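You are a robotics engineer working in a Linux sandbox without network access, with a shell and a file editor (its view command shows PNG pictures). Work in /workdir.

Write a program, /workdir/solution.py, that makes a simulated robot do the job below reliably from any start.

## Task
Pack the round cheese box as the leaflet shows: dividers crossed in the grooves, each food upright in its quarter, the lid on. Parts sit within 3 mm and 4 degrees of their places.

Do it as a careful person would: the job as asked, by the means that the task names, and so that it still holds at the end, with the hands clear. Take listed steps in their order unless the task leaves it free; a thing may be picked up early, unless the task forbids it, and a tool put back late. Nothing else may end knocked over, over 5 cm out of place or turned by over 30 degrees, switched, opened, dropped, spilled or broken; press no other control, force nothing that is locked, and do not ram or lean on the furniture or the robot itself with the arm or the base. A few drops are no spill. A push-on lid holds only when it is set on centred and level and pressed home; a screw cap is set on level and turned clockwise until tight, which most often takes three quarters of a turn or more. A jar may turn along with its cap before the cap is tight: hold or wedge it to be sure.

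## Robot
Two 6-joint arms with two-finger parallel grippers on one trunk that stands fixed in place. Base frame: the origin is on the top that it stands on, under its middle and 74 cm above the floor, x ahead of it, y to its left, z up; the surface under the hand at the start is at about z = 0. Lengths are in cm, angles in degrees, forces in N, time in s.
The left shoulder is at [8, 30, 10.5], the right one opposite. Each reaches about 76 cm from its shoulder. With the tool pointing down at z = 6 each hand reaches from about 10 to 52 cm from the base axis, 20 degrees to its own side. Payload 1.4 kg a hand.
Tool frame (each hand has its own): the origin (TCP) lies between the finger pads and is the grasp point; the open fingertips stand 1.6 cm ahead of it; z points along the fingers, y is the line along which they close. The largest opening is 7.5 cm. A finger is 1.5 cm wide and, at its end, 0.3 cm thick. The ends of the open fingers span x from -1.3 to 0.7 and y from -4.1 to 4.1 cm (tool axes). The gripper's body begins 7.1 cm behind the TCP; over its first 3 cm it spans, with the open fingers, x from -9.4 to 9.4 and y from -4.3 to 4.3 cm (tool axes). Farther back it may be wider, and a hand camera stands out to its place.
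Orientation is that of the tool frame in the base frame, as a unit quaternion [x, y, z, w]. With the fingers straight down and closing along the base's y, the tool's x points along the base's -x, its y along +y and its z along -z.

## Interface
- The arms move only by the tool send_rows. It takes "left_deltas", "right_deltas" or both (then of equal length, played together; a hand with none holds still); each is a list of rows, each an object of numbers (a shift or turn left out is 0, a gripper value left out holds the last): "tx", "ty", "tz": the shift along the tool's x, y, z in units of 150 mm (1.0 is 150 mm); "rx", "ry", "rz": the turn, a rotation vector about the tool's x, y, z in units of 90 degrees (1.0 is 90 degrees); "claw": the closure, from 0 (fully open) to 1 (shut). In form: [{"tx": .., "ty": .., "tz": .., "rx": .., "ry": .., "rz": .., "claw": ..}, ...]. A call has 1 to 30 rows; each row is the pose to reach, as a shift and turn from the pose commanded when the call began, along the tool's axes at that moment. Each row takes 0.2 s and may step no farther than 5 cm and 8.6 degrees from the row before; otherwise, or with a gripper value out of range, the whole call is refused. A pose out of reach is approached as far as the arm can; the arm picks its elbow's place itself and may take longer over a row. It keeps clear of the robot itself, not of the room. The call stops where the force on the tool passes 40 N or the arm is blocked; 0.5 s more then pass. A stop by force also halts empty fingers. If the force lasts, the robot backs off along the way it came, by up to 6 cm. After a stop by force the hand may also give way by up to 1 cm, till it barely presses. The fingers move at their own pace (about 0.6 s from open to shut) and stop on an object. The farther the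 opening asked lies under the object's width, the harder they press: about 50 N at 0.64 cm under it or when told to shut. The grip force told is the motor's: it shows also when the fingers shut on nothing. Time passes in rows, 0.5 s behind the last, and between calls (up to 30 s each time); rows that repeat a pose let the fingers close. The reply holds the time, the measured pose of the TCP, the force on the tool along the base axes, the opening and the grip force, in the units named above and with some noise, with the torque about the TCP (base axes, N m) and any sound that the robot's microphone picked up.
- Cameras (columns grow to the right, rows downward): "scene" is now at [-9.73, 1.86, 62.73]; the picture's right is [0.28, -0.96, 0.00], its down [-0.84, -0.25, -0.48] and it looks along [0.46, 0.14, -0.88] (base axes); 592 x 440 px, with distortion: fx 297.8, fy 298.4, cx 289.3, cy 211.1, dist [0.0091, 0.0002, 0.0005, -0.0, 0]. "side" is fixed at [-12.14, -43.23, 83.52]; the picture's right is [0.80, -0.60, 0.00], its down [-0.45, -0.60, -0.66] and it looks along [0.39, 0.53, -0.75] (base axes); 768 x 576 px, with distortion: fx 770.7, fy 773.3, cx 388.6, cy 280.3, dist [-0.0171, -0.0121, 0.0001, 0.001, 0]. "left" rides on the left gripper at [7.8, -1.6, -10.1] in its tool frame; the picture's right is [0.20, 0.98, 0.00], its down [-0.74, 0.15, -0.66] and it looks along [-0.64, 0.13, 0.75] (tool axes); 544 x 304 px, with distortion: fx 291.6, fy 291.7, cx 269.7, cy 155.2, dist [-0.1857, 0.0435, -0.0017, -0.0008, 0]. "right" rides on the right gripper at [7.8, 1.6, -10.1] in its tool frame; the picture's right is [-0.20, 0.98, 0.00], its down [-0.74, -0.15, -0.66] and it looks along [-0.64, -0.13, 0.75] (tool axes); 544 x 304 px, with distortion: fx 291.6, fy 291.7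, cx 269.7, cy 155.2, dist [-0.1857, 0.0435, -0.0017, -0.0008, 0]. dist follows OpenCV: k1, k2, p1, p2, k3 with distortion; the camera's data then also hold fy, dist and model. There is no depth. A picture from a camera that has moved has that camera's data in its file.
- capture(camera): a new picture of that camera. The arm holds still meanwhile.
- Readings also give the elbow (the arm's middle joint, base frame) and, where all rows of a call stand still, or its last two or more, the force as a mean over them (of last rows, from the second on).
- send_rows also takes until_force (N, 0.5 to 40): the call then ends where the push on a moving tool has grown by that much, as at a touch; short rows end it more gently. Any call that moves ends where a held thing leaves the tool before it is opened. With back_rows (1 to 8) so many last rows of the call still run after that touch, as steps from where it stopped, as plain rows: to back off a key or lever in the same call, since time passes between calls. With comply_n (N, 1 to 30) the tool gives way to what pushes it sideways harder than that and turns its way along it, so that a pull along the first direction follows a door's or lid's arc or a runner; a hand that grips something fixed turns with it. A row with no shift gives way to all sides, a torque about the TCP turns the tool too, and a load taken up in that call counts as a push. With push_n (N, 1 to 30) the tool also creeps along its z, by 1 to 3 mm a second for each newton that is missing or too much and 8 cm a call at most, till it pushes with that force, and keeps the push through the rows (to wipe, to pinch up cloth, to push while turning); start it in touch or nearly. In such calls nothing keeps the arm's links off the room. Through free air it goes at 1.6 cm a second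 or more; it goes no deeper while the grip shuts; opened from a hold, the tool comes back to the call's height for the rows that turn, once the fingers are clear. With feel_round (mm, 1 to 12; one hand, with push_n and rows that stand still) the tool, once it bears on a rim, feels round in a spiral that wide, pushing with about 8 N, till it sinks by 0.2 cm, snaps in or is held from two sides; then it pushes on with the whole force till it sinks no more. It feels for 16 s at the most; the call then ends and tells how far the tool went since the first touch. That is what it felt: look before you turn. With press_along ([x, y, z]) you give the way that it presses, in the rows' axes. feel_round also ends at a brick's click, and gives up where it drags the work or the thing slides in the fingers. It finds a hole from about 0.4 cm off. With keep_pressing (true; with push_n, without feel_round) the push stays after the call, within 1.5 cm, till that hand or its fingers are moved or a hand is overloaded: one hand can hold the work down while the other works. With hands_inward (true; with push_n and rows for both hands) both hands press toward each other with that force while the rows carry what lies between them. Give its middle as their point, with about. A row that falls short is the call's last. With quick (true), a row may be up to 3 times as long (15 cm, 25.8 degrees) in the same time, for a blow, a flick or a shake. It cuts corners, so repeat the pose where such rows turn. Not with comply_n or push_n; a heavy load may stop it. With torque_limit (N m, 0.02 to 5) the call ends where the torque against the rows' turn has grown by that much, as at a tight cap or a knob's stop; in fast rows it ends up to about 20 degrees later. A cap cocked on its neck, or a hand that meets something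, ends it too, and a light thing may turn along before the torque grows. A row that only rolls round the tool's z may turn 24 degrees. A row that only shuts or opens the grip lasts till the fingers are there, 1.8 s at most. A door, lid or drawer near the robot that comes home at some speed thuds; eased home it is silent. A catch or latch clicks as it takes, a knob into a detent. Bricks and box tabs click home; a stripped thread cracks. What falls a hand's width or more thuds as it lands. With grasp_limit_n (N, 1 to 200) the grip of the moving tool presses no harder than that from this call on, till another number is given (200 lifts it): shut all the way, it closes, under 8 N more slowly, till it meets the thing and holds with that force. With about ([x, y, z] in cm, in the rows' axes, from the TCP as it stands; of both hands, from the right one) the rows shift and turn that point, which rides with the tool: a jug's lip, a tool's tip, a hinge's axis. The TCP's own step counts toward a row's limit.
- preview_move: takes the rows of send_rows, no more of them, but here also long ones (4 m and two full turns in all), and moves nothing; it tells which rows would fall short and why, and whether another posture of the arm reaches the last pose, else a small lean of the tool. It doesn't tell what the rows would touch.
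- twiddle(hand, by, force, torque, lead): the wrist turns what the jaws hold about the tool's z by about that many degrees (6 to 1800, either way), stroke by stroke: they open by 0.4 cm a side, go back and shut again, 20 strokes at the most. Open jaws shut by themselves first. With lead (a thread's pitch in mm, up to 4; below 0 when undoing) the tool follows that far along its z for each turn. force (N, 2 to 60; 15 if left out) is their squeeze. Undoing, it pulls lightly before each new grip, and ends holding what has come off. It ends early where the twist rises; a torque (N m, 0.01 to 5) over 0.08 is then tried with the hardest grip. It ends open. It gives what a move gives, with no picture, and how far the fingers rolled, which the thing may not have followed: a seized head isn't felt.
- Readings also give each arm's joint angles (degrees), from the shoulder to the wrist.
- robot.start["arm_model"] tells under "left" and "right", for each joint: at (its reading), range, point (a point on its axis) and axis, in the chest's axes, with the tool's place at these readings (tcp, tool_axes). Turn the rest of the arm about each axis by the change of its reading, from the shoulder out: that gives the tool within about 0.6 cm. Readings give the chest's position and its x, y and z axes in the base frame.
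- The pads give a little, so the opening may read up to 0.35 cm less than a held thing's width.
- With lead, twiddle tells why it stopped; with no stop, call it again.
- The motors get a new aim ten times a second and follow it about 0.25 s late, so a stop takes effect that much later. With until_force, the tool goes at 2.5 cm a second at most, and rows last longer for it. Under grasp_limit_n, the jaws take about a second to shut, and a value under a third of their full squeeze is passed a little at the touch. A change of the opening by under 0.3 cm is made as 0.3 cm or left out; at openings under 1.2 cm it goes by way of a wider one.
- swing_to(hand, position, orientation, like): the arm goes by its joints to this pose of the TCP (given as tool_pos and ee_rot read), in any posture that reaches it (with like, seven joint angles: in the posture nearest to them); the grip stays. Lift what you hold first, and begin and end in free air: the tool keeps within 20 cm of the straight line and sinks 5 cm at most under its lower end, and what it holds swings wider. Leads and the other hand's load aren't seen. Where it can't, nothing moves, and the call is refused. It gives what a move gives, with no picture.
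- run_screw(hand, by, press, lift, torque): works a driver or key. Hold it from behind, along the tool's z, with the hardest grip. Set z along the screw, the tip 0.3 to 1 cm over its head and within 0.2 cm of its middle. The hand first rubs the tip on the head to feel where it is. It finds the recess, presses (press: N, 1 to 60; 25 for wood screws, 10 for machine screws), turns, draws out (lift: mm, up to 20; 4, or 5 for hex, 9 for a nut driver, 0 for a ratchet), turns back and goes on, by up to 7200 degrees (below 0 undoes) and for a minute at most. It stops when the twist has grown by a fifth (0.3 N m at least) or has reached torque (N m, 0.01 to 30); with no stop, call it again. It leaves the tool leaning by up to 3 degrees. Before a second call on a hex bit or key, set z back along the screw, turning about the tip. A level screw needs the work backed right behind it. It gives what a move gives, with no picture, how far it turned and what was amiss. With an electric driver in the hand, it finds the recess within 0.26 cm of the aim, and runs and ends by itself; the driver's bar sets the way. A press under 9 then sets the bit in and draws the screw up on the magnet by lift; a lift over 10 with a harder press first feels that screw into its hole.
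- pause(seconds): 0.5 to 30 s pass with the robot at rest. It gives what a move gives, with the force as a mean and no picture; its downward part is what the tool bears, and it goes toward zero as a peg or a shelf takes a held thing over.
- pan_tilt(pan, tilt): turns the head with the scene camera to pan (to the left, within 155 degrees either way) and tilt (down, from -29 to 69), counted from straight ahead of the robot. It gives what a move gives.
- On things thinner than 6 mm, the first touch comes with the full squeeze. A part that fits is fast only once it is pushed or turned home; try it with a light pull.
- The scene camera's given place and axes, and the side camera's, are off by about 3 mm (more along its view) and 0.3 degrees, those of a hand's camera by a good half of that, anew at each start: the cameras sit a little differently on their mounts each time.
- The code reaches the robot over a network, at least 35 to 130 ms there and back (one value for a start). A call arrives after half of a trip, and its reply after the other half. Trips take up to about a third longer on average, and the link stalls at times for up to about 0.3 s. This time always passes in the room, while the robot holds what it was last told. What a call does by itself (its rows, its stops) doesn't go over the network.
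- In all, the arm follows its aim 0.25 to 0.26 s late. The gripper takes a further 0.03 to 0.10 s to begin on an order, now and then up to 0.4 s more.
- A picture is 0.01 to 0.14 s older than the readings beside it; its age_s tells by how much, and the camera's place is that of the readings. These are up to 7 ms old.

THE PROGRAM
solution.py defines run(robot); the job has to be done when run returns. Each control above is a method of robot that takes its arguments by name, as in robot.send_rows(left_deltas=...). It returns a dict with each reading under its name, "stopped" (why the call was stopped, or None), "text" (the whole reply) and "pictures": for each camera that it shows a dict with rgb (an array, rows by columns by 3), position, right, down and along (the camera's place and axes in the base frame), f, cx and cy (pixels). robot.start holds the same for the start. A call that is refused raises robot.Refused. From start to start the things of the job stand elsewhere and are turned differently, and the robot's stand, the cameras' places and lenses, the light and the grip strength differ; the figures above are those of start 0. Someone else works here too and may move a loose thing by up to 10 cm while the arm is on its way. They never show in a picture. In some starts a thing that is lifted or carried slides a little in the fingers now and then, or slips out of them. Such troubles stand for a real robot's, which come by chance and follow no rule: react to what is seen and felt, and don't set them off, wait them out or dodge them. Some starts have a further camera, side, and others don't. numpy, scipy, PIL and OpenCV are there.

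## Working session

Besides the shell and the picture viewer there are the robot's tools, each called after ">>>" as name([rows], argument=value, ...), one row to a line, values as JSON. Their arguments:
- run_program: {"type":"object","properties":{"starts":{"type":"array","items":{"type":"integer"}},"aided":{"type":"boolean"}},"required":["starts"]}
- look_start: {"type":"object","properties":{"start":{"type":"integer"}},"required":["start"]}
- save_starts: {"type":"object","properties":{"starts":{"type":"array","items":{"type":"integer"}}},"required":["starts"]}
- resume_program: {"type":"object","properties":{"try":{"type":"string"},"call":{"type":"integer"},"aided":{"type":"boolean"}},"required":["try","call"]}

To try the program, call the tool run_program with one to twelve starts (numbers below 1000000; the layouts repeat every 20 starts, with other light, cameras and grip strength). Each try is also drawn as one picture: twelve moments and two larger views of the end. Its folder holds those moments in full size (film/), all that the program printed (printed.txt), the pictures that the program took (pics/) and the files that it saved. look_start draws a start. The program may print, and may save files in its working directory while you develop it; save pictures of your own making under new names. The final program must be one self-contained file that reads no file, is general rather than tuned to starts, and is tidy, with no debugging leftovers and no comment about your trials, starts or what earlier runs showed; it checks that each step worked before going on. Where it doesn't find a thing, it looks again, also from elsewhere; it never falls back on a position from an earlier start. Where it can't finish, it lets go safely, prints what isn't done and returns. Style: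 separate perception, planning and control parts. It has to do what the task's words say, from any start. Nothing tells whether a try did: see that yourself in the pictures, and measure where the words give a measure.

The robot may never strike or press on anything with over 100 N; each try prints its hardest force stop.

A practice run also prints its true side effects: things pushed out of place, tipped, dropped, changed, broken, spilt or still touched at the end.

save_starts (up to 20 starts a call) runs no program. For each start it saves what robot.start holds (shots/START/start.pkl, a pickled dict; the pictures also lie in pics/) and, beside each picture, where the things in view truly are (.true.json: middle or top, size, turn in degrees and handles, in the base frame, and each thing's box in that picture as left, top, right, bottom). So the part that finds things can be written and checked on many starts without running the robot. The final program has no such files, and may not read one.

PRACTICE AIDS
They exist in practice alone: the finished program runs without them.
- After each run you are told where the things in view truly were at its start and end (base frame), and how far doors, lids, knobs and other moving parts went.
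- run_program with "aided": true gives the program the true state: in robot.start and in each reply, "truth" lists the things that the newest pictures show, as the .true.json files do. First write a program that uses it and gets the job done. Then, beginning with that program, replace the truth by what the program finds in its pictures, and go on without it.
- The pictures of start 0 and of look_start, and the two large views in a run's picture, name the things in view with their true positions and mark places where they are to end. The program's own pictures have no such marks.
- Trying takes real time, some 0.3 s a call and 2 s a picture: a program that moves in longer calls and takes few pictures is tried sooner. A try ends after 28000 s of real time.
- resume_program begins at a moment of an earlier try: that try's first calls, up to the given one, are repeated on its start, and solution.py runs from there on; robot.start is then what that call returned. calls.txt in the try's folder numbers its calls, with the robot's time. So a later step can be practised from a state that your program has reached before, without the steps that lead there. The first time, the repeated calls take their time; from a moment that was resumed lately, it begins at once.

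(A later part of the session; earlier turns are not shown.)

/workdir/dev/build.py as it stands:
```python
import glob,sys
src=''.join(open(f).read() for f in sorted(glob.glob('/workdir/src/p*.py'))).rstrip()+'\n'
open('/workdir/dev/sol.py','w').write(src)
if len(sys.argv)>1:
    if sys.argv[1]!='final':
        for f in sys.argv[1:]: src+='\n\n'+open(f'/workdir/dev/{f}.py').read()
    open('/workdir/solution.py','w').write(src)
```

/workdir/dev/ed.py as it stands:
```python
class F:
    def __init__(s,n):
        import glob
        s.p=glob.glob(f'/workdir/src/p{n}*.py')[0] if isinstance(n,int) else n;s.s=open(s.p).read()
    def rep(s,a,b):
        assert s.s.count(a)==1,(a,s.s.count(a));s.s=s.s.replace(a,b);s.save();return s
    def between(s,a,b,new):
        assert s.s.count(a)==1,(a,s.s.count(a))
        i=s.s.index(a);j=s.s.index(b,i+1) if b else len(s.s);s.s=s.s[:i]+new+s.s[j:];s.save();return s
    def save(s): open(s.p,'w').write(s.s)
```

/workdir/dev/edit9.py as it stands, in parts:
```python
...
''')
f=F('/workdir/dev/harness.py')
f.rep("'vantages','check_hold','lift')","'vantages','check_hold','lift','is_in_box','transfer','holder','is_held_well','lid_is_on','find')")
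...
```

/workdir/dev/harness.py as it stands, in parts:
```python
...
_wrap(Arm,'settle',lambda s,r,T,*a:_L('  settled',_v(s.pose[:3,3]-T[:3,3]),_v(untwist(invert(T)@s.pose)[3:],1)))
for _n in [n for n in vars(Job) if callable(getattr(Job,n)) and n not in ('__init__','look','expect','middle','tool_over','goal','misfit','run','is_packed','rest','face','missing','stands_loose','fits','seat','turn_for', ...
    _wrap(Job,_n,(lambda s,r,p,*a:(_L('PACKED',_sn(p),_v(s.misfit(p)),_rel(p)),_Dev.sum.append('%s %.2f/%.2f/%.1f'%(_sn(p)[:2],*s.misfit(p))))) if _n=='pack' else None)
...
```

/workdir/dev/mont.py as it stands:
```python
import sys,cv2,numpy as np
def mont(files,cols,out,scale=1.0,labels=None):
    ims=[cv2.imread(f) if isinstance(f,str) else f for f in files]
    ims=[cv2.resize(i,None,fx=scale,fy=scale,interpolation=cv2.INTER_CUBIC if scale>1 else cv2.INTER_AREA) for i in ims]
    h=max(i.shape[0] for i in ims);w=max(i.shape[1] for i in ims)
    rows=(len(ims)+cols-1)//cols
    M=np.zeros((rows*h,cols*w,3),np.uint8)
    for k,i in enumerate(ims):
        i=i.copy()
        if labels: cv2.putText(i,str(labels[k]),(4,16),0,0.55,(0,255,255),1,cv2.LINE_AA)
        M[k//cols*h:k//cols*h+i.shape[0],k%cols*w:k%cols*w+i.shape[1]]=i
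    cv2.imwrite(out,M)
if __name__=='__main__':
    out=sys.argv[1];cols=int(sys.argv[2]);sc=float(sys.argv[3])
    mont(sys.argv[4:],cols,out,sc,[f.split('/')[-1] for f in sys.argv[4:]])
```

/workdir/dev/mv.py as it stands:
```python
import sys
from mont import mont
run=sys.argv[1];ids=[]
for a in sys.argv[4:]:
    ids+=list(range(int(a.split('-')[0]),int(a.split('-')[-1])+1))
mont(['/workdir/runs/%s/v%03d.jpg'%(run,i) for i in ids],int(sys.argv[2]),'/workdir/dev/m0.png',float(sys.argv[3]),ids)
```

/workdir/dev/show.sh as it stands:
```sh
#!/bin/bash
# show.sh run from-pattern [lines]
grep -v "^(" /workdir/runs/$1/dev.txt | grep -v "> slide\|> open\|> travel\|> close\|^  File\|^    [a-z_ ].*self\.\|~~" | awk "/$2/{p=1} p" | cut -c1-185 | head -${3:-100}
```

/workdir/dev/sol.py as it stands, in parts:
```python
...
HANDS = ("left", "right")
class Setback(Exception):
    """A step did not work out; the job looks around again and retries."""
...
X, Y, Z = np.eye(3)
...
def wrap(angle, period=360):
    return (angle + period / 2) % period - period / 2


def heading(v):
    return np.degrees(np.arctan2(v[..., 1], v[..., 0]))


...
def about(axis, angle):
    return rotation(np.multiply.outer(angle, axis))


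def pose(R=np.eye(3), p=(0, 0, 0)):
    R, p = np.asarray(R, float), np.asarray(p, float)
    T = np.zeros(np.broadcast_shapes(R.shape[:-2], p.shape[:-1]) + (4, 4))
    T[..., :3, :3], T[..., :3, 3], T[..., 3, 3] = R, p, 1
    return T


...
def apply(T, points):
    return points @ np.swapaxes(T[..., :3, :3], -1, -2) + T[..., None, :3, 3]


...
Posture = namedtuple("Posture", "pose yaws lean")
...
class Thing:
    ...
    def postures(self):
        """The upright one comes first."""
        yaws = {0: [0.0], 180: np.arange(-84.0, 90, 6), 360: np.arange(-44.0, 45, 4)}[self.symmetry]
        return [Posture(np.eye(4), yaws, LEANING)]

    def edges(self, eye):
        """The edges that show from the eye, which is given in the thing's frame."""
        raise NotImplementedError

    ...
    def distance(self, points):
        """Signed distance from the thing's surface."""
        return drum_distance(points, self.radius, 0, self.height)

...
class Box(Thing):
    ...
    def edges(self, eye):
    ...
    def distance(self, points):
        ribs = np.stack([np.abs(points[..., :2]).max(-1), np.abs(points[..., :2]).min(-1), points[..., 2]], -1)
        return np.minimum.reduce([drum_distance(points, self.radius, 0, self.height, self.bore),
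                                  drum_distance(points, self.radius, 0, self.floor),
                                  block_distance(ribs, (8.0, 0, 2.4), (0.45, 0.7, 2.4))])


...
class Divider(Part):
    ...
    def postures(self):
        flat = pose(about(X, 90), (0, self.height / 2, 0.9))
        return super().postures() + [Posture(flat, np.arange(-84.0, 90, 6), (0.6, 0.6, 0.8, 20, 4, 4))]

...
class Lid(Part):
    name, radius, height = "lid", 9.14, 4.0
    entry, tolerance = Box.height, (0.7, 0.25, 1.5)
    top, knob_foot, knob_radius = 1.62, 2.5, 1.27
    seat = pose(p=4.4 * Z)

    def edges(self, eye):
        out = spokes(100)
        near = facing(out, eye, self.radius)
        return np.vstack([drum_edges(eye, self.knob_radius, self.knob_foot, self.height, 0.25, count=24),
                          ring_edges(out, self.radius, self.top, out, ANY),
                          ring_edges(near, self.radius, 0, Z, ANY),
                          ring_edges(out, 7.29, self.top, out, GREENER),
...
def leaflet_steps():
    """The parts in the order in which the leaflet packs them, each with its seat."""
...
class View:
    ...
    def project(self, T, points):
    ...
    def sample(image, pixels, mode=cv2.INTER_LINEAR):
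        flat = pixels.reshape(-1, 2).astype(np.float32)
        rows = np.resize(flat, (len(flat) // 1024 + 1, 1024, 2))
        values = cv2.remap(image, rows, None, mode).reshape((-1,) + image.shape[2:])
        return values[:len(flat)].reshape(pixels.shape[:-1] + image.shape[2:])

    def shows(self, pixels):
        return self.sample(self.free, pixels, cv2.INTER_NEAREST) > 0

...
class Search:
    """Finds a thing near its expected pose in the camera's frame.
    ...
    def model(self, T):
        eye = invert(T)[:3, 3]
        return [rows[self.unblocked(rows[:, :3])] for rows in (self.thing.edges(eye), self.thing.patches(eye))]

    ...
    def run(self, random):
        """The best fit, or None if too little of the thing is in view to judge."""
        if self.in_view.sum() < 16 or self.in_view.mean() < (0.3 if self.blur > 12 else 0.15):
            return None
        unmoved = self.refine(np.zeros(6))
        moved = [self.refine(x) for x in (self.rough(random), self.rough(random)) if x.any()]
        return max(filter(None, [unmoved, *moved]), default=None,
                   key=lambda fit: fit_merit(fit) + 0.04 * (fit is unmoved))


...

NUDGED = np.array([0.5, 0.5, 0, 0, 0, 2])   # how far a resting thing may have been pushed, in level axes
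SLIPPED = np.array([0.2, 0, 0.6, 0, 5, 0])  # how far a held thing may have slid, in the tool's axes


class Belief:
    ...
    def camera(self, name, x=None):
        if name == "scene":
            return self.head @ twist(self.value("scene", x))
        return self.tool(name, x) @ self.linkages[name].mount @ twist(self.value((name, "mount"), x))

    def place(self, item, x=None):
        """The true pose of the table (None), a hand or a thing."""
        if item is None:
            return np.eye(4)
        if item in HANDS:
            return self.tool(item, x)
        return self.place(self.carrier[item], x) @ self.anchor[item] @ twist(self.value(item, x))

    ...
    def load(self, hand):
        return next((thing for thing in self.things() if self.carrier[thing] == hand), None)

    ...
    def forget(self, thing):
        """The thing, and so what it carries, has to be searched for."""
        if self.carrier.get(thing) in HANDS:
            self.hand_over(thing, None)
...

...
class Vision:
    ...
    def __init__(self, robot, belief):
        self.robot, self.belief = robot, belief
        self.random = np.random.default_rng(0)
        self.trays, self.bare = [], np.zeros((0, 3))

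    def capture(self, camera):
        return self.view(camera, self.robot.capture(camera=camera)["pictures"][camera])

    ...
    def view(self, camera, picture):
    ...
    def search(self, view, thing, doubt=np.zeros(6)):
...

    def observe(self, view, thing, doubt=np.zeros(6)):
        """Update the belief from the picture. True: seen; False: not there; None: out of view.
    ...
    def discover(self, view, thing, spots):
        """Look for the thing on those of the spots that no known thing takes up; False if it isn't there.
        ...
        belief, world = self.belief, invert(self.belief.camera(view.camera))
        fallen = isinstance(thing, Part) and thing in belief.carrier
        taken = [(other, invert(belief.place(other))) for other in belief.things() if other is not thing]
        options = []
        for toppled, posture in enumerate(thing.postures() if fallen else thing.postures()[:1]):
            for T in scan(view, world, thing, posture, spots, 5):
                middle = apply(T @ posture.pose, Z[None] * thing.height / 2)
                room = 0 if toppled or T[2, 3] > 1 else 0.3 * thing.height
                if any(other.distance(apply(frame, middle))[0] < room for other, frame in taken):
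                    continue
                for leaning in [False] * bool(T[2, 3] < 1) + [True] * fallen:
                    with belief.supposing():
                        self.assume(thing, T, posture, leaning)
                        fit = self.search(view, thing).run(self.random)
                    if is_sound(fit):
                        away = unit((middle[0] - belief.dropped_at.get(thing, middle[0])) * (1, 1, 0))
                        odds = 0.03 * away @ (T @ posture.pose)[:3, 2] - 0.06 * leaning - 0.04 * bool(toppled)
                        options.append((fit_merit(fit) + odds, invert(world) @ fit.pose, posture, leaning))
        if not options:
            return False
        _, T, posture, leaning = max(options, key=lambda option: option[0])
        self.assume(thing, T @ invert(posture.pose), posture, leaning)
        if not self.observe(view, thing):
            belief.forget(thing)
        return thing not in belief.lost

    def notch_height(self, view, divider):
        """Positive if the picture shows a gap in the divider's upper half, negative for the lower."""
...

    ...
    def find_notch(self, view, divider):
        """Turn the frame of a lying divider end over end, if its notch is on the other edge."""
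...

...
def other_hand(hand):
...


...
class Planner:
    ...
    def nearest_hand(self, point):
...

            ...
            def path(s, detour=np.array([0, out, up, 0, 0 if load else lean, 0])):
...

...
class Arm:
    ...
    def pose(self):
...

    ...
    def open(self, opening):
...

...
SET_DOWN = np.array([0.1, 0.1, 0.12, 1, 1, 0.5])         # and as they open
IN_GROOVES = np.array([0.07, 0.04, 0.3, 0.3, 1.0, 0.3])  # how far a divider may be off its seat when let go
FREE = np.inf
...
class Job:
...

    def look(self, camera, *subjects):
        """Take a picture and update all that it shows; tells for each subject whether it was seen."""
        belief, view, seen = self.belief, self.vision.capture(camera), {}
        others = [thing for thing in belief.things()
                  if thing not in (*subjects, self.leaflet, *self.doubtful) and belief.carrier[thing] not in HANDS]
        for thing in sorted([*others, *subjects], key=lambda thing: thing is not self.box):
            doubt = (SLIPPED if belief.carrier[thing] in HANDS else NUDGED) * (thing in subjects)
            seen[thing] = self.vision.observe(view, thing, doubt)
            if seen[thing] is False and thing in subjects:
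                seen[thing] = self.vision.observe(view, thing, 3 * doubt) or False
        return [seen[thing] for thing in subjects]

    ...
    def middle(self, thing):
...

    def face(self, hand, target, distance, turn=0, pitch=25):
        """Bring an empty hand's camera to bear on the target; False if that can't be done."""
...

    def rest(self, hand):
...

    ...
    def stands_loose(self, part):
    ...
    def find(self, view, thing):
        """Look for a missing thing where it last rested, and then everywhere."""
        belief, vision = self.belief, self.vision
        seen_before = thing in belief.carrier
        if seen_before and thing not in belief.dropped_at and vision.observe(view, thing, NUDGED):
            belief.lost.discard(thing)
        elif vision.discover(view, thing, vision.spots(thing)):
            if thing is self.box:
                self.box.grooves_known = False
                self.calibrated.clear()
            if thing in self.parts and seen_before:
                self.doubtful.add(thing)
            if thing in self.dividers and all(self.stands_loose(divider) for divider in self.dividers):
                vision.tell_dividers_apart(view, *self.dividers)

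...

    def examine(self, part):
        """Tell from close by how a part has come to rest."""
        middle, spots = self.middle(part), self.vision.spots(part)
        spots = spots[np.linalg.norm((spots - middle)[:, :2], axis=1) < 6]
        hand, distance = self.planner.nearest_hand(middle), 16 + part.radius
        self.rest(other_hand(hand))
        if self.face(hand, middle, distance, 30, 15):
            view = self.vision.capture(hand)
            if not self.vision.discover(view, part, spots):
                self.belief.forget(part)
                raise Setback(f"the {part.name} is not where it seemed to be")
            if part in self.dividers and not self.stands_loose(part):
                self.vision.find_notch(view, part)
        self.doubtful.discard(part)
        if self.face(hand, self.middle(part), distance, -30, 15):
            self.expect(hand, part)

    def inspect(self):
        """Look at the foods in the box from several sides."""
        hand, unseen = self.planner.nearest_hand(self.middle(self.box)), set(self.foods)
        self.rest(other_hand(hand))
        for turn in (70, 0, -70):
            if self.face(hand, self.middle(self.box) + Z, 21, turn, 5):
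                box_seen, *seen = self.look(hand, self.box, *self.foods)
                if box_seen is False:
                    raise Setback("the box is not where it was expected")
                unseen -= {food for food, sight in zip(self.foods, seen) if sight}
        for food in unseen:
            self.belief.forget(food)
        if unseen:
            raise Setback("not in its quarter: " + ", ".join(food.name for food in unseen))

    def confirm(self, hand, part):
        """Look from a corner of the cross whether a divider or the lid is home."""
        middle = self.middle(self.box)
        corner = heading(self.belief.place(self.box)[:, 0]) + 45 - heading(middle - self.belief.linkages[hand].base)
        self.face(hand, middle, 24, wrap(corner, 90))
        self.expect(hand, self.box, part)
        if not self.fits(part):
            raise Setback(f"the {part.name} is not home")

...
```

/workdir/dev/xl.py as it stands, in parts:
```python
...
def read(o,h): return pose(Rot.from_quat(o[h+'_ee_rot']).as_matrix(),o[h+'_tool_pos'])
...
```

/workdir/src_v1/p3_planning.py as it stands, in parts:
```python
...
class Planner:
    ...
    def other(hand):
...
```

View /workdir/dev/m0.png

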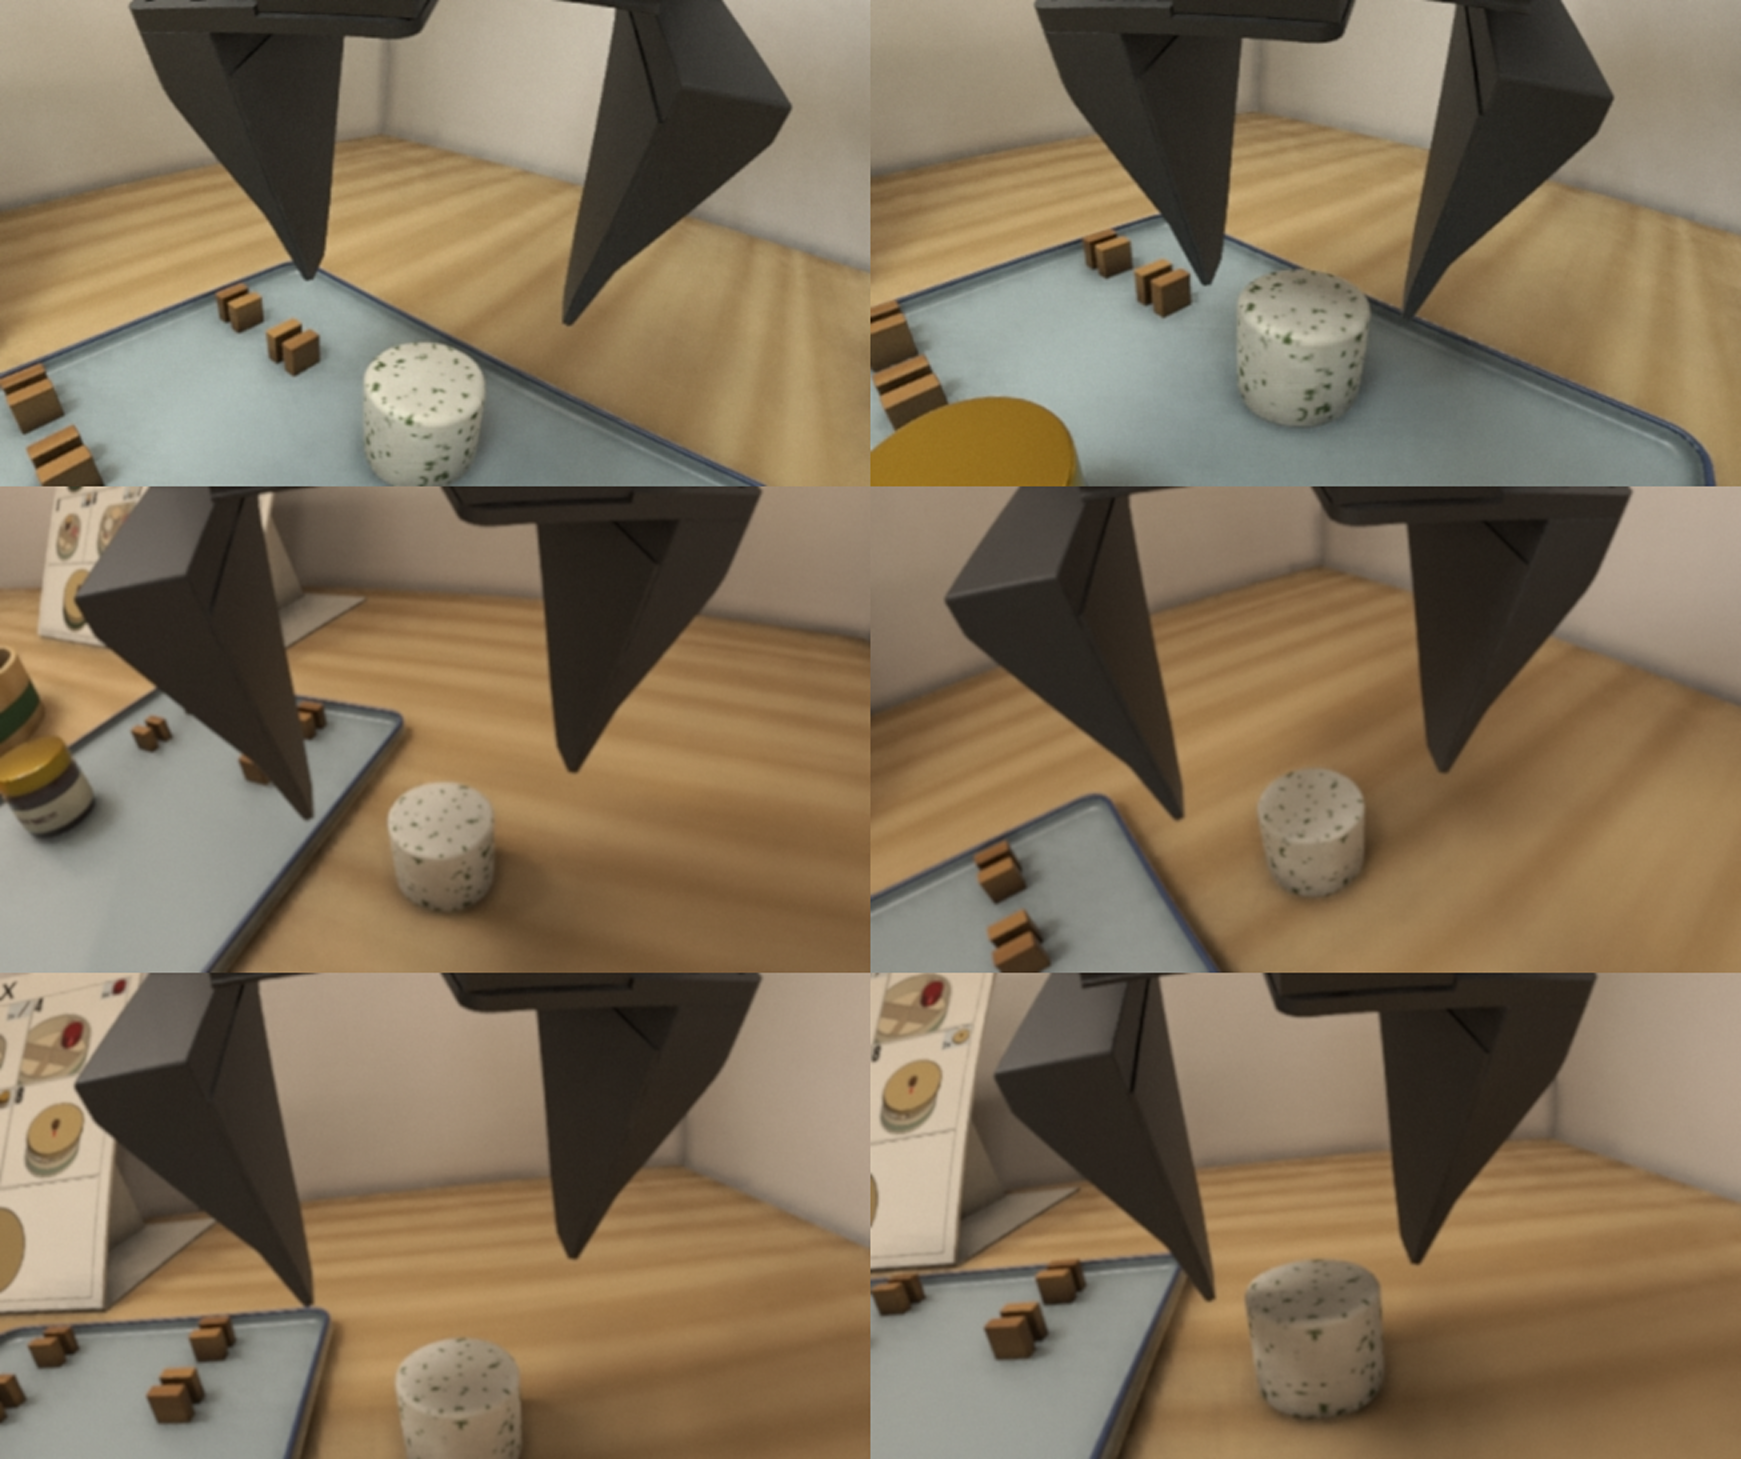

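```bash
cd /workdir/dev; cat > rp.py <<'E'
"state(run, call): job (with the CURRENT code's classes) just before that call, and the log"
import pickle,os,numpy as np,sol
class Stop(BaseException): pass
def _raw(run,upto):
    log=pickle.load(open(f'/workdir/runs/{run}/log.pkl','rb'))
    src=open(f'/workdir/runs/{run}/solution.py').read();code=src.split('# ---------------- dev harness')[0]
    ns={'_L':lambda *a:0,'_sn':lambda t:t.name,'_Dev':type('D',(),{'log':log})};exec(code,ns)
    if "open('log.pkl','wb'))" in src: exec(src.split("open('log.pkl','wb'))")[1],ns)
    class R:
        start=log[0][2];i=0
        class Refused(Exception): pass
        def __getattr__(s,n):
            def g(**k):
                if R.i+1>=upto or R.i+1>=len(log): raise Stop
                R.i+=1;assert log[R.i][0]==n,(R.i,n,log[R.i][0]);return log[R.i][2]
            return g
    ns['print']=lambda *a:0
    job=ns['Job'](R())
    try: job.run()
    except Stop: pass
    return job,log
def state(run,call):
    fn=f'/tmp/st_{run}_{call}.pkl'
    if not os.path.exists(fn):
        job,log=_raw(run,call)
        for o in [job,job.belief,job.vision,job.planner,job.box,job.leaflet,*job.parts,*job.arms.values(),*job.belief.linkages.values()]:
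            o.__class__=getattr(sol,type(o).__name__)
            if hasattr(o,'robot'): o.robot=None
        pickle.dump((job,log[call][2]),open(fn,'wb'))
    job,o=pickle.load(open(fn,'rb'))
    for old,new in zip(job.parts,sol.leaflet_steps()): vars(old).update(vars(new))
    return job,o
def draw(view,B,V,thing,rgb,name=None,im=None):
    import cv2
    im=cv2.resize(rgb[...,::-1],None,fx=1.5,fy=1.5,interpolation=cv2.INTER_CUBIC) if im is None else im
    e=V.search(view,thing);q=view.project(e.expected,e.model(e.expected)[0][:,:3])
    for a in q[view.shows(q)]: cv2.circle(im,tuple(np.round((a+.5)*1.5-.5).astype(int)),1,(255,0,255),-1)
    if name: cv2.imwrite(name,im)
    return im
E
python - <<'E'
from ed import F
f=F(1)
f.between('''        flat = pose(about(X, 90), (0, self.height / 2, 0.9))''','    def edges(self, eye):\n        near, top','''        return super().postures() + [  # flat on the ground, and on the blocks of its tray
            Posture(pose(about(X, 90), (0, self.height / 2, z)), np.arange(-84.0, 90, 6), (0.6, 0.6, 0.6, 18, 4, 4))
            for z in (self.width / 2, 1.8)]

''')
E
python build.py; cat > u1.py <<'E'
from rp import *
from sol import *
import sys,time
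np.set_printoptions(precision=2,suppress=True,linewidth=200)
run,call,k=sys.argv[1],int(sys.argv[2]),int(sys.argv[3])
job,o=state(run,call);B,V=job.belief,job.vision;part=job.parts[k]
cam=list(o['pictures'])[0];view=V.view(cam,o['pictures'][cam])
spots=V.spots(part)
if cam!='scene': spots=spots[np.linalg.norm((spots-job.middle(part))[:,:2],axis=1)<6]
_r=Search.run
def r(s,rnd):
    f=_r(s,rnd);T=B.place(part)
    if f is None: print(job.middle(part),T[:3,2],'none',s.in_view.mean(),s.blur);return f
    W=B.camera(cam)@f.pose;p=s.model(f.pose)[1];px=view.project(f.pose,p[:,:3])
    print(job.middle(part),T[:3,2],'->',apply(W,Z[None]*part.height/2)[0],W[:3,2],'n%d q%.2f c%.2f'%(f.edges_seen,f.edges_found,f.colour),np.median(view.sample(view.tone,px),0));return f
Search.run=r
t0=time.time();print(V.discover(view,part,spots),time.time()-t0,job.middle(part),B.place(part)[:3,2])
print([(x['centre'],x.get('tilt')) for x in o['truth'] if x['name'][:5]=={0:'notch',1:'notch',2:'waxed',3:'crack',4:'herb ',5:'fig c',6:'round'}[k]])
if k<2: print('notch',V.notch_height(view,part))
draw(view,B,V,part,o['pictures'][cam]['rgb'],'m0.png')
E
python u1.py 014_start67 39 0
```

```text
[30.   4.8  2.6] [0. 0. 1.] -> [29.99  4.95  2.59] [-0. -0.  1.] n66 q0.33 c0.71 [-0.15  0.09  0.09]
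[30.   4.8  2.4] [0. 0. 1.] -> [30.18  4.95  2.41] [ 0.01 -0.02  1.  ] n66 q0.38 c0.71 [-0.05  0.1   0.09]
[33.6  1.2  2.6] [0. 0. 1.] -> [33.97  2.02  2.6 ] [-0. -0.  1.] n97 q0.23 c0.70 [-0.29  0.08  0.05]
[33.6  1.2  2.4] [0. 0. 1.] -> [33.58  1.25  2.35] [0.06 0.12 0.99] n113 q0.25 c0.62 [-0.24  0.05  0.02]
[36.6  5.4  2.6] [0. 0. 1.] -> [39.04  6.78  2.72] [-0.01 -0.    1.  ] n81 q0.33 c0.67 [-0.53  0.05  0.02]
[36.6  5.4  2.4] [0. 0. 1.] -> [37.67  6.77  3.23] [0.03 0.23 0.97] n71 q0.58 c0.76 [-0.55  0.05  0.03]
[31.2  6.6  0.6] [-1.   -0.02  0.  ] -> [31.11  6.41  0.55] [-1.    0.03  0.  ] n64 q1.00 c0.84 [-0.11  0.11  0.11]
[31.2  6.6  0.4] [-1.   -0.02  0.  ] -> [31.12  6.41  0.55] [-1.    0.03  0.01] n60 q1.00 c0.84 [-0.11  0.11  0.11]
[32.4  3.   0.6] [-0.97 -0.25  0.  ] -> [31.08  3.55  0.5 ] [-1.    0.02  0.  ] n77 q0.73 c0.44 [-0.08  0.08  0.1 ]
[32.4  3.   0.4] [-0.97 -0.25  0.  ] -> [31.94  2.77 -0.2 ] [-0.99 -0.13  0.07] n76 q0.68 c0.58 [-0.05  0.09  0.11]
[34.8  9.6  0.6] [-0.85  0.52  0.  ] -> [34.33  9.64  0.54] [-0.87  0.5   0.  ] n86 q0.34 c0.54 [-0.03  0.07  0.04]
[34.8  9.6  0.4] [-0.85  0.52  0.  ] -> [34.31  9.66  0.54] [-0.87  0.5   0.  ] n85 q0.31 c0.56 [-0.04  0.07  0.06]
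[35.4  4.2  0.6] [-0.72 -0.69  0.  ] -> [35.59  4.04  0.65] [-0.69 -0.72 -0.  ] n74 q0.28 c0.48 [-0.06  0.06  0.03]
[35.4  4.2  0.4] [-0.72 -0.69  0.  ] -> [35.56  4.07  0.54] [-0.69 -0.71  0.11] n73 q0.28 c0.46 [-0.04  0.06  0.03]
[36.6  7.2  0.6] [-0.47  0.88  0.  ] -> [36.28  7.93  0.56] [-0.52  0.86  0.  ] n61 q0.28 c0.49 [-0.09  0.09  0.07]
[36.6  7.2  0.4] [-0.47  0.88  0.  ] -> [36.99  7.33  0.71] [-0.43  0.9   0.08] n61 q0.24 c0.55 [-0.05  0.08  0.1 ]
[36.   7.2  2.2] [-0.37  0.93  0.  ] -> [35.71  7.11  2.2 ] [-0.41  0.91 -0.  ] n78 q0.34 c0.61 [-0.1   0.06  0.04]
[36.   7.2  2. ] [-0.37  0.93  0.  ] -> [36.03  6.85  1.87] [-0.35  0.93  0.12] n75 q0.38 c0.55 [-0.08  0.06  0.07]
[35.4  3.   2.2] [-0.52 -0.85  0.  ] -> [35.2   2.16  2.21] [-0.44 -0.9   0.  ] n79 q0.43 c0.64 [-0.16  0.08  0.06]
[35.4  3.   2. ] [-0.52 -0.85  0.  ] -> [35.27  1.95  2.34] [-0.43 -0.83  0.36] n74 q0.49 c0.72 [-0.13  0.09  0.08]
[35.4  3.6  2.2] [-0.11  0.99  0.  ] -> [36.18  3.64  2.29] [-0.13  0.99 -0.  ] n69 q0.40 c0.67 [-0.24  0.09  0.08]
[35.4  3.6  2. ] [-0.11  0.99  0.  ] -> [35.53  3.72  2.26] [-0.14  0.99  0.06] n66 q0.47 c0.66 [-0.18  0.06  0.03]
[36.6  6.   2.2] [-0.66 -0.75  0.  ] -> [36.49  6.13  2.18] [-0.68 -0.73 -0.  ] n65 q0.32 c0.34 [-0.04 -0.22 -0.29]
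[36.6  6.   2. ] [-0.66 -0.75  0.  ] -> [37.85  7.01  5.03] [-0.3  -0.49  0.81] n76 q0.22 c0.80 [-0.51  0.06  0.04]
[35.4  8.4  2.2] [-0.08 -1.    0.  ] -> [35.95  8.43  2.14] [-0.02 -1.   -0.  ] n73 q0.43 c0.55 [0.05 0.05 0.05]
[35.4  8.4  2. ] [-0.08 -1.    0.  ] -> [35.95  8.55  2.06] [-0.06 -1.    0.04] n71 q0.62 c0.56 [-0.03  0.05  0.04]
False 3.7782094478607178 [31.11  6.41  0.6 ] [-1.    0.03  0.  ]
[([31.0, 6.3, 0.6], 90), ([38.7, 6.3, 2.6], 180)]
notch 0.49852222
```

```bash
cd /workdir/dev; ./show.sh 014_start63 "place_divider A" 62 | tail -42; grep -h -A8 "> confirm" ../runs/014_start6[03]/dev.txt | grep "obs" | cut -c1-170
```

```text
      #40 t96 r 2 rows   rd [30.79 7.30 9.14]y88.5 p14.6 r-0.5 F [-1 -1 -1] w 0.32 36.1  
      settled [0.00 -0.02 -0.09] [-0.0 0.1 -0.1]
    #41 t97 r 6 rows   rd [30.87 7.37 7.89]y88.4 p14.7 r-0.5 F [0 2 1] w 0.32 36.3  
   PIC 16 right #42
     obs box ok n262 q0.89 c0.90 off [0.03 0.07 -0.00] [-0.2 0.3 0.0] est [30.71 10.14 2.80] tilt0.0 yaw-93.9 TRUE [30.7 10.2 2.8] yaw-94.0
     obs A ok n35 q0.86 c0.98 off [0.02 -0.01 -0.09] [-0.0 0.2 0.0] est [-0.12 -0.01 6.20] tilt0.1 yaw-179.8 err [-0.01 -0.01 -0.00] tilt0
   > push [30.50 7.06 4.17]y86.0 p14.7 r0.1 5
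    #43 t101 r 14 rows {'until_force': 16}  rd [30.88 7.40 4.40]y88.1 p14.9 r-0.5 F [3 4 6] w 0.32 36.4  
   PIC 17 right #44
     obs box ok n284 q0.87 c0.88 off [-0.00 -0.05 -0.05] [-0.1 0.4 -0.0] est [30.71 10.13 2.80] tilt0.1 yaw-93.9 TRUE [30.7 10.2 2.8] yaw-94.0
     obs A out of view
   > let_go A box
     #45 t103 r 2 rows  0.6799999999999999 rd [30.84 7.41 4.44]y88.3 p14.9 r-0.5 F [0 1 1] w 2.45 0.0  
     #46 t105 r 7 rows   rd [30.84 7.42 8.80]y88.1 p14.7 r-0.2 F [-0 -0 -1] w 2.45 0.0  
   > confirm right A
     #47 t108 r 12 rows  0.0 rd [24.94 5.92 11.74]y43.5 p25.3 r-0.8 F [2 2 1] w 7.49 0.1  
    PIC 18 right #48
      obs box ok n315 q0.88 c0.88 off [-0.08 -0.04 0.16] [0.1 0.1 -0.0] est [30.71 10.13 2.80] tilt0.1 yaw-93.9 TRUE [30.7 10.2 2.8] yaw-94.0
      obs A ok n74 q0.93 c0.75 off [-0.39 0.79 -0.88] [0.4 -0.3 -0.3] est [-0.36 0.73 1.88] tilt0.4 yaw-0.3 err [-0.25 0.64 -0.82] tilt0
    SETBACK the divider with its notch up is not home
> work
 > withdraw
 > survey
   #49 t114 r 22 rows   rd [30.12 -29.71 29.47]y3.3 p49.6 r-2.8 F [-0 -0 -0] w 7.49 0.0  
  PIC 19 scene #50
 > pack A
  > pick A
   > take A left [2.79 0.00 3.85]y0.0 p15.0 r0.0  5.510354545848379
     #51 t120 l 23 rows  0.0 rd [37.32 48.16 11.48]y1.7 p17.0 r-1.9 F [3 3 2] w 7.49 0.0  
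     #52 t125 l 23 rows  0.0 rd [31.24 7.89 8.76]y-96.3 p16.6 r-2.2 F [0 0 -0] w 7.49 0.0  
    PIC 20 left #53
      obs A ok n47 q0.85 c0.91 off [-0.33 -0.61 0.00] [0.0 0.0 0.0] est [-0.70 0.13 1.88] tilt0.4 yaw-0.3 err [-0.59 0.03 -0.82] tilt0
     #54 t127 l 4 rows  0.6799999999999999 rd [30.70 8.32 6.10]y-96.2 p16.4 r-2.7 F [2 -1 1] w 2.38 0.2  
    PIC 21 left #55
      obs A ok n70 q0.69 c0.92 off [0.73 0.04 0.00] [-0.0 -0.0 0.3] est [-0.18 0.13 1.94] tilt0.5 yaw-0.2 err [-0.07 0.04 -0.76] tilt0
    > settle [30.63 7.55 6.62]y-94.2 p15.4 r0.3 0.25
      #56 t128 l 3 rows   rd [30.74 7.75 6.42]y-96.4 p16.7 r-2.3 F [-1 1 -0] w 2.38 0.0  
      settled [-0.00 -0.04 0.06] [-0.2 -0.1 0.3]
     #57 t130 l 8 rows   rd [30.68 7.79 3.45]y-95.7 p16.6 r-2.8 F [-1 -0 1] w 2.38 0.1  
    > settle [30.64 7.55 3.60]y-94.2 p15.4 r0.3 0.13
      settled [-0.08 -0.01 0.11] [0.2 -0.0 -0.3]
     #58 t133 l 7 rows {'grasp_limit_n': 40} 1.0 rd [30.71 7.83 3.25]y-95.9 p16.5 r-2.8 F [0 -0 0] w 0.32 35.7  
      obs box ok n318 q0.89 c0.84 off [0.03 0.02 0.12] [0.1 -0.1 -0.0] est [28.34 14.95 2.81] tilt0.2 yaw-62.2 TRUE [28.3 14.7 2.8] yaw-62.0
      obs A ok n74 q0.90 c0.69 off [-0.10 -0.03 0.05] [-0.0 -0.1 -0.1] est [-0.04 0.01 2.71] tilt0.1 yaw-0.0 err [-0.05 0.01 0.01] tilt0
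      obs box ok n306 q0.89 c0.90 off [0.10 0.11 0.07] [-0.0 0.2 -0.1] est [28.35 14.94 2.80] tilt0.1 yaw-62.2 TRUE [28.3 14.7 2.8] yaw-62.0
      obs B ok n92 q0.97 c0.64 off [-0.11 -0.02 -0.01] [-0.1 -0.0 -0.1] est [-0.01 -0.03 2.64] tilt0.1 yaw90.0 err [-0.11 0.01 -0.06] tilt180
       obs box out of view
       obs lid ok n298 q0.78 c0.79 off [-0.08 -0.12 0.08] [-0.2 0.9 -0.0] est [-0.19 -0.13 6.54] tilt0.4 err [-0.15 -0.04 0.14] tilt0
      obs box ok n315 q0.88 c0.88 off [-0.08 -0.04 0.16] [0.1 0.1 -0.0] est [30.71 10.13 2.80] tilt0.1 yaw-93.9 TRUE [30.7 10.2 2.8] yaw-94.0
      obs A ok n74 q0.93 c0.75 off [-0.39 0.79 -0.88] [0.4 -0.3 -0.3] est [-0.36 0.73 1.88] tilt0.4 yaw-0.3 err [-0.25 0.64 -0.82] tilt0
      obs box ok n308 q0.96 c0.89 off [-0.14 0.02 0.03] [0.2 -0.1 0.2] est [30.70 10.16 2.80] tilt0.0 yaw-94.0 TRUE [30.7 10.3 2.8] yaw-94.0
      obs A ok n74 q0.96 c0.76 off [0.08 -0.08 0.06] [-0.0 -0.1 -0.1] est [0.06 -0.02 2.72] tilt0.1 yaw0.0 err [-0.14 0.06 0.02] tilt0
      obs box ok n315 q0.89 c0.90 off [-0.03 -0.03 0.01] [0.1 -0.2 0.1] est [30.69 10.15 2.80] tilt0.0 yaw-94.0 TRUE [30.7 10.2 2.8] yaw-94.0
      obs B ok n92 q0.98 c0.75 off [-0.08 -0.11 -0.02] [0.1 0.1 0.3] est [0.03 -0.04 2.74] tilt0.3 yaw90.1 err [0.03 -0.04 0.04] tilt180
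       obs box out of view
       obs lid ok n292 q0.82 c0.89 off [-0.13 0.08 0.06] [-0.3 1.2 -0.0] est [-0.08 -0.02 6.50] tilt0.4 err [-0.07 -0.01 0.10] tilt0
```

```bash
cd /workdir/dev; grep -n "PIC" ../runs/014_start63/dev.txt | tail -3; python mv.py 014_start63 2 1.0 18 103; grep -n -A40 "pass_on B" ../runs/014_start63/dev.txt | grep -v "> slide\|> open\|> travel\|> close" | cut -c1-190
```

```text
815:    PIC 102 left #294
826:     PIC 103 left #298
833: PIC 104 scene #301
283:  > pass_on B
285-    #106 t228 r 29 rows   rd [27.62 -2.48 12.51]y138.1 p-8.6 r-66.5 F [0 1 1] w 4.32 14.1  
286-   PIC 38 right #107
287-     obs A FAIL n57 q0.32 c0.73 off [-0.00 -0.01 -0.01] [-0.0 -0.0 0.0] est [0.05 -0.03 2.76] tilt0.2 yaw0.1 err [-0.15 0.06 0.06] tilt0
288-     obs lid FAIL n255 q0.10 c0.47 off [0.01 0.09 -0.00] [0.0 0.0 -0.1] est [-24.72 0.55 2.37] tilt0.0 err [-0.11 -0.12 -0.01] tilt0
289-     obs B ok n69 q0.97 c0.90 off [0.06 -0.20 -0.02] [-0.0 0.0 -3.6] est [10.27 -2.31 11.19] tilt24.6 yaw-160.9 err [0.00 -0.01 0.08] tilt156
290-   > take B left [-3.88 0.00 3.75]y0.0 p25.0 r0.0  7
292-     #108 t233 l 22 rows  0.0 rd [35.97 46.34 15.53]y16.7 p31.0 r-12.6 F [2 3 1] w 7.49 0.1  
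293-     #109 t238 l 22 rows  0.0 rd [27.65 9.26 16.25]y-66.6 p43.5 r-24.0 F [-1 0 -0] w 7.49 0.1  
294-    PIC 39 left #110
295-      obs B ok n86 q0.93 c0.56 off [0.06 0.01 0.03] [0.4 -0.2 0.3] est [10.35 -2.29 11.17] tilt24.5 yaw19.3 err [0.07 0.10 0.16] tilt156
297-     #111 t240 l 4 rows  0.6799999999999999 rd [27.49 7.76 14.66]y-66.5 p43.2 r-23.7 F [-2 1 -1] w 3.89 0.1  
298-    PIC 40 left #112
299-      obs B ok n91 q0.89 c0.54 off [0.02 -0.01 -0.05] [0.1 -0.2 0.0] est [10.37 -2.29 11.14] tilt24.6 yaw19.4 err [0.09 0.10 0.13] tilt156
300-    > settle [27.36 7.58 14.71]y-65.4 p42.4 r-21.0 0.25
301-      settled [-0.04 0.02 -0.01] [0.2 0.2 0.1]
303-     #113 t244 l 11 rows   rd [27.09 4.37 11.13]y-66.5 p43.0 r-23.6 F [3 0 2] w 2.41 0.2  
304-    > settle [26.99 4.04 11.30]y-65.4 p42.4 r-21.0 0.13
305-      settled [-0.09 -0.01 -0.03] [0.1 -0.1 -0.1]
307-     #114 t246 l 7 rows {'grasp_limit_n': 40} 1.0 rd [27.06 4.32 10.92]y-66.6 p42.6 r-23.4 F [1 1 0] w 0.36 36.3  
308-     #115 t247 l 1 rows   rd [27.06 4.32 10.92]y-66.6 p42.6 r-23.4 F [2 1 1] w 0.36 36.6  
309-   > back_off
311-     #116 t248 r 2 rows  0.23733333333333329 rd [27.65 -2.42 12.51]y138.3 p-8.6 r-66.8 F [0 1 0] w 5.72 0.1  
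313-     #117 t250 r 8 rows   rd [23.13 -6.78 15.29]y138.5 p-8.5 r-67.1 F [-0 2 -0] w 5.72 0.0  
315-   #118 t251 l 2 rows   rd [27.02 4.38 11.31]y-66.3 p42.2 r-23.7 F [-1 0 -0] w 0.36 36.5  
317-   #119 t256 r 20 rows   rd [29.82 -19.20 22.80]y65.6 p22.5 r-31.8 F [-2 1 -2] w 5.72 0.0  
318-   #120 t260 r 19 rows   rd [30.17 -29.72 29.73]y3.5 p49.4 r-3.0 F [1 2 1] w 5.72 0.1  
319-  PIC 41 left #121
320-    obs B ok n29 q1.00 c0.71 off [0.11 -0.05 -0.15] [-0.1 -0.1 0.1] est [10.32 -2.34 11.44] tilt24.7 yaw19.7 err [0.04 0.05 0.03] tilt156
321-  > place_divider B [0.00 0.00 0.00]y180.0 p0.0 r180.0
322-   > carry B [30.68 10.12 0.50]y176.0 p0.0 r179.9 box
```

View /workdir/dev/m0.png

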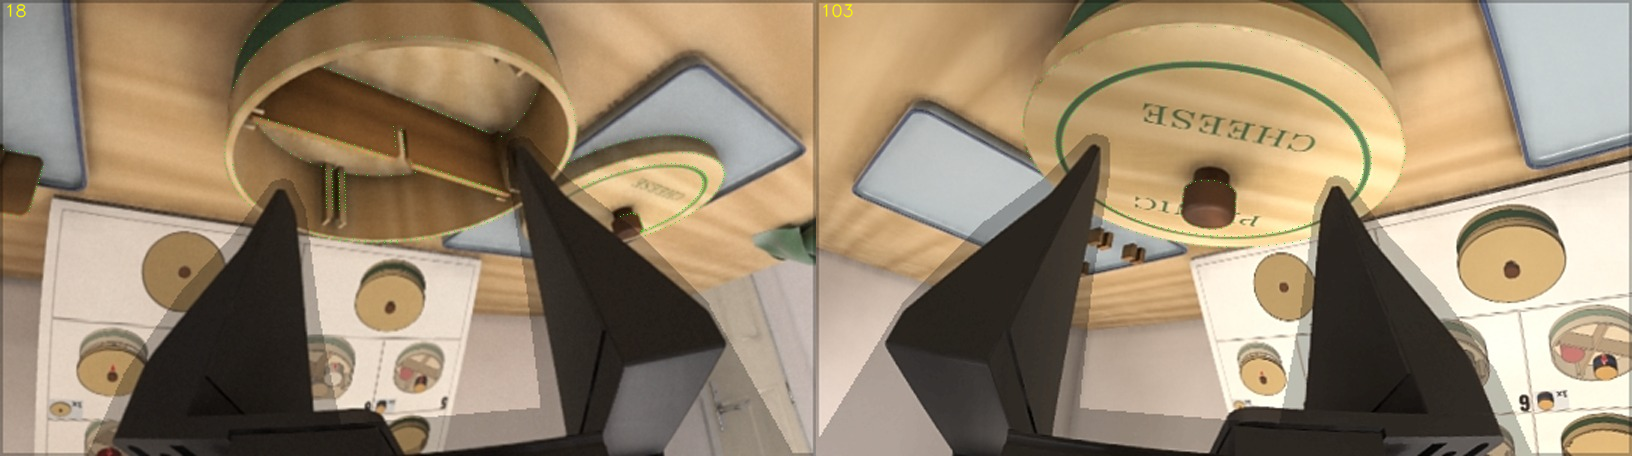

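```bash
cd /workdir/dev; cat > edit10.py <<'E'
from ed import F
f=F(1)
f.rep('''    entry, tolerance = Box.height, (0.7, 0.25, 1.5)''','''    entry, tolerance = Box.height, (0.7, 0.18, 1.5)''')
f.rep('''    seat = pose(p=4.4 * Z)''','''    seat = pose(p=4.5 * Z)''')
f=F(2)
f.rep('''        if self.in_view.sum() < 16 or self.in_view.mean() < (0.3 if self.blur > 12 else 0.15):''','''        if self.in_view.sum() < 16 or self.in_view.mean() < min(0.3, self.blur / 40):''')
f.rep('''NUDGED = np.array([0.5, 0.5, 0, 0, 0, 2])   # how far a resting thing may have been pushed, in level axes
SLIPPED = np.array([0.2, 0, 0.6, 0, 5, 0])  # how far a held thing may have slid, in the tool's axes
''','''NUDGED = np.array([0.5, 0.5, 0, 0, 0, 2])        # how far a resting thing may have been pushed, in level axes
WEDGED = np.array([0.03, 0.03, 0.3, 1, 1, 0.2])  # how far a divider or the lid may stand proud of its seat
SLIPPED = np.array([0.2, 0, 0.6, 0, 5, 0])       # how far a held thing may have slid, in the tool's axes
''')
f.rep('''        if not self.observe(view, thing):
            belief.forget(thing)
        return thing not in belief.lost
''','''        if not self.observe(view, thing, NUDGED / 10):
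            belief.forget(thing)
        return thing not in belief.lost
''')
f.rep('''        self.trays, self.bare = [], np.zeros((0, 3))
''','''        self.trays, self.bare = [], np.zeros((0, 3))
        self.mistaken = []  # things, each with a point at which it only seemed to be
''')
f.rep('''                if any(other.distance(apply(frame, middle))[0] < room for other, frame in taken):
                    continue
''','''                if any(other.distance(apply(frame, middle))[0] < room for other, frame in taken):
                    continue
''')
f.rep('''                        odds = 0.03 * away @ (T @ posture.pose)[:3, 2] - 0.06 * leaning - 0.04 * bool(toppled)
''','''                        errors = sum(other is thing and np.linalg.norm(point - middle) < 3 for other, point in self.mistaken)
                        odds = 0.03 * away @ (T @ posture.pose)[:3, 2] - 0.06 * leaning - 0.04 * bool(toppled) - 0.15 * errors
''')
f=F(5)
f.rep('''            doubt = (SLIPPED if belief.carrier[thing] in HANDS else NUDGED) * (thing in subjects)
''','''            doubt = self.doubt(thing) * (thing in subjects)
''')
f.rep('''    def look(self, camera, *subjects):''','''    def doubt(self, thing):
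        """How far the thing may have shifted unnoticed."""
        if self.belief.carrier[thing] in HANDS:
            return SLIPPED
        return WEDGED if self.belief.carrier[thing] is self.box and thing not in self.foods else NUDGED

    def look(self, camera, *subjects):''')
f.rep('vision.observe(view, thing, NUDGED):','vision.observe(view, thing, self.doubt(thing)):')
f.between('    def examine(self, part):','    def inspect(self):','''    def examine(self, part):
        """Tell from close by how a part has come to rest: find it from one side, and check from another."""
        vision, middle, spots = self.vision, self.middle(part), self.vision.spots(part)
        spots = spots[np.linalg.norm((spots - middle)[:, :2], axis=1) < 6]
        hand, found = self.planner.nearest_hand(middle), False
        self.rest(other_hand(hand))
        for turn, pitch in ((30, 5), (-30, 15), (70, 0), (-70, 0), (0, 25)):
            if self.face(hand, middle, 16 + part.radius, turn, pitch):
                view = vision.capture(hand)
                if found and vision.observe(view, part, NUDGED):
                    self.doubtful.discard(part)
                    return
                found = vision.discover(view, part, spots)
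                if found and part in self.dividers and not self.stands_loose(part):
                    vision.find_notch(view, part)
        vision.mistaken.append((part, middle))
        self.belief.forget(part)
        raise Setback(f"the {part.name} is not where it seemed to be")

''')
f.rep('''        middle = self.middle(self.box)
        corner = heading(self.belief.place(self.box)[:, 0]) + 45 - heading(middle - self.belief.linkages[hand].base)
        self.face(hand, middle, 24, wrap(corner, 90))
''','''        T = self.belief.place(self.box)
        corner = heading(T[:, 0]) + 45 - heading(T[:3, 3] - self.belief.linkages[hand].base)
        self.face(hand, T[:3, 3], 28, wrap(corner, 90))
''')
f.rep("IN_GROOVES = np.array([0.07, 0.04, 0.3, 0.3, 1.0, 0.3])","IN_GROOVES = np.array([0.07, 0.04, 0.1, 0.3, 0.3, 0.3])")
f=F('/workdir/dev/harness.py')
f.rep("'lid_is_on','find')","'lid_is_on','find','doubt')")
E
python edit10.py; python build.py harness x7
```

```text
(no output)
```

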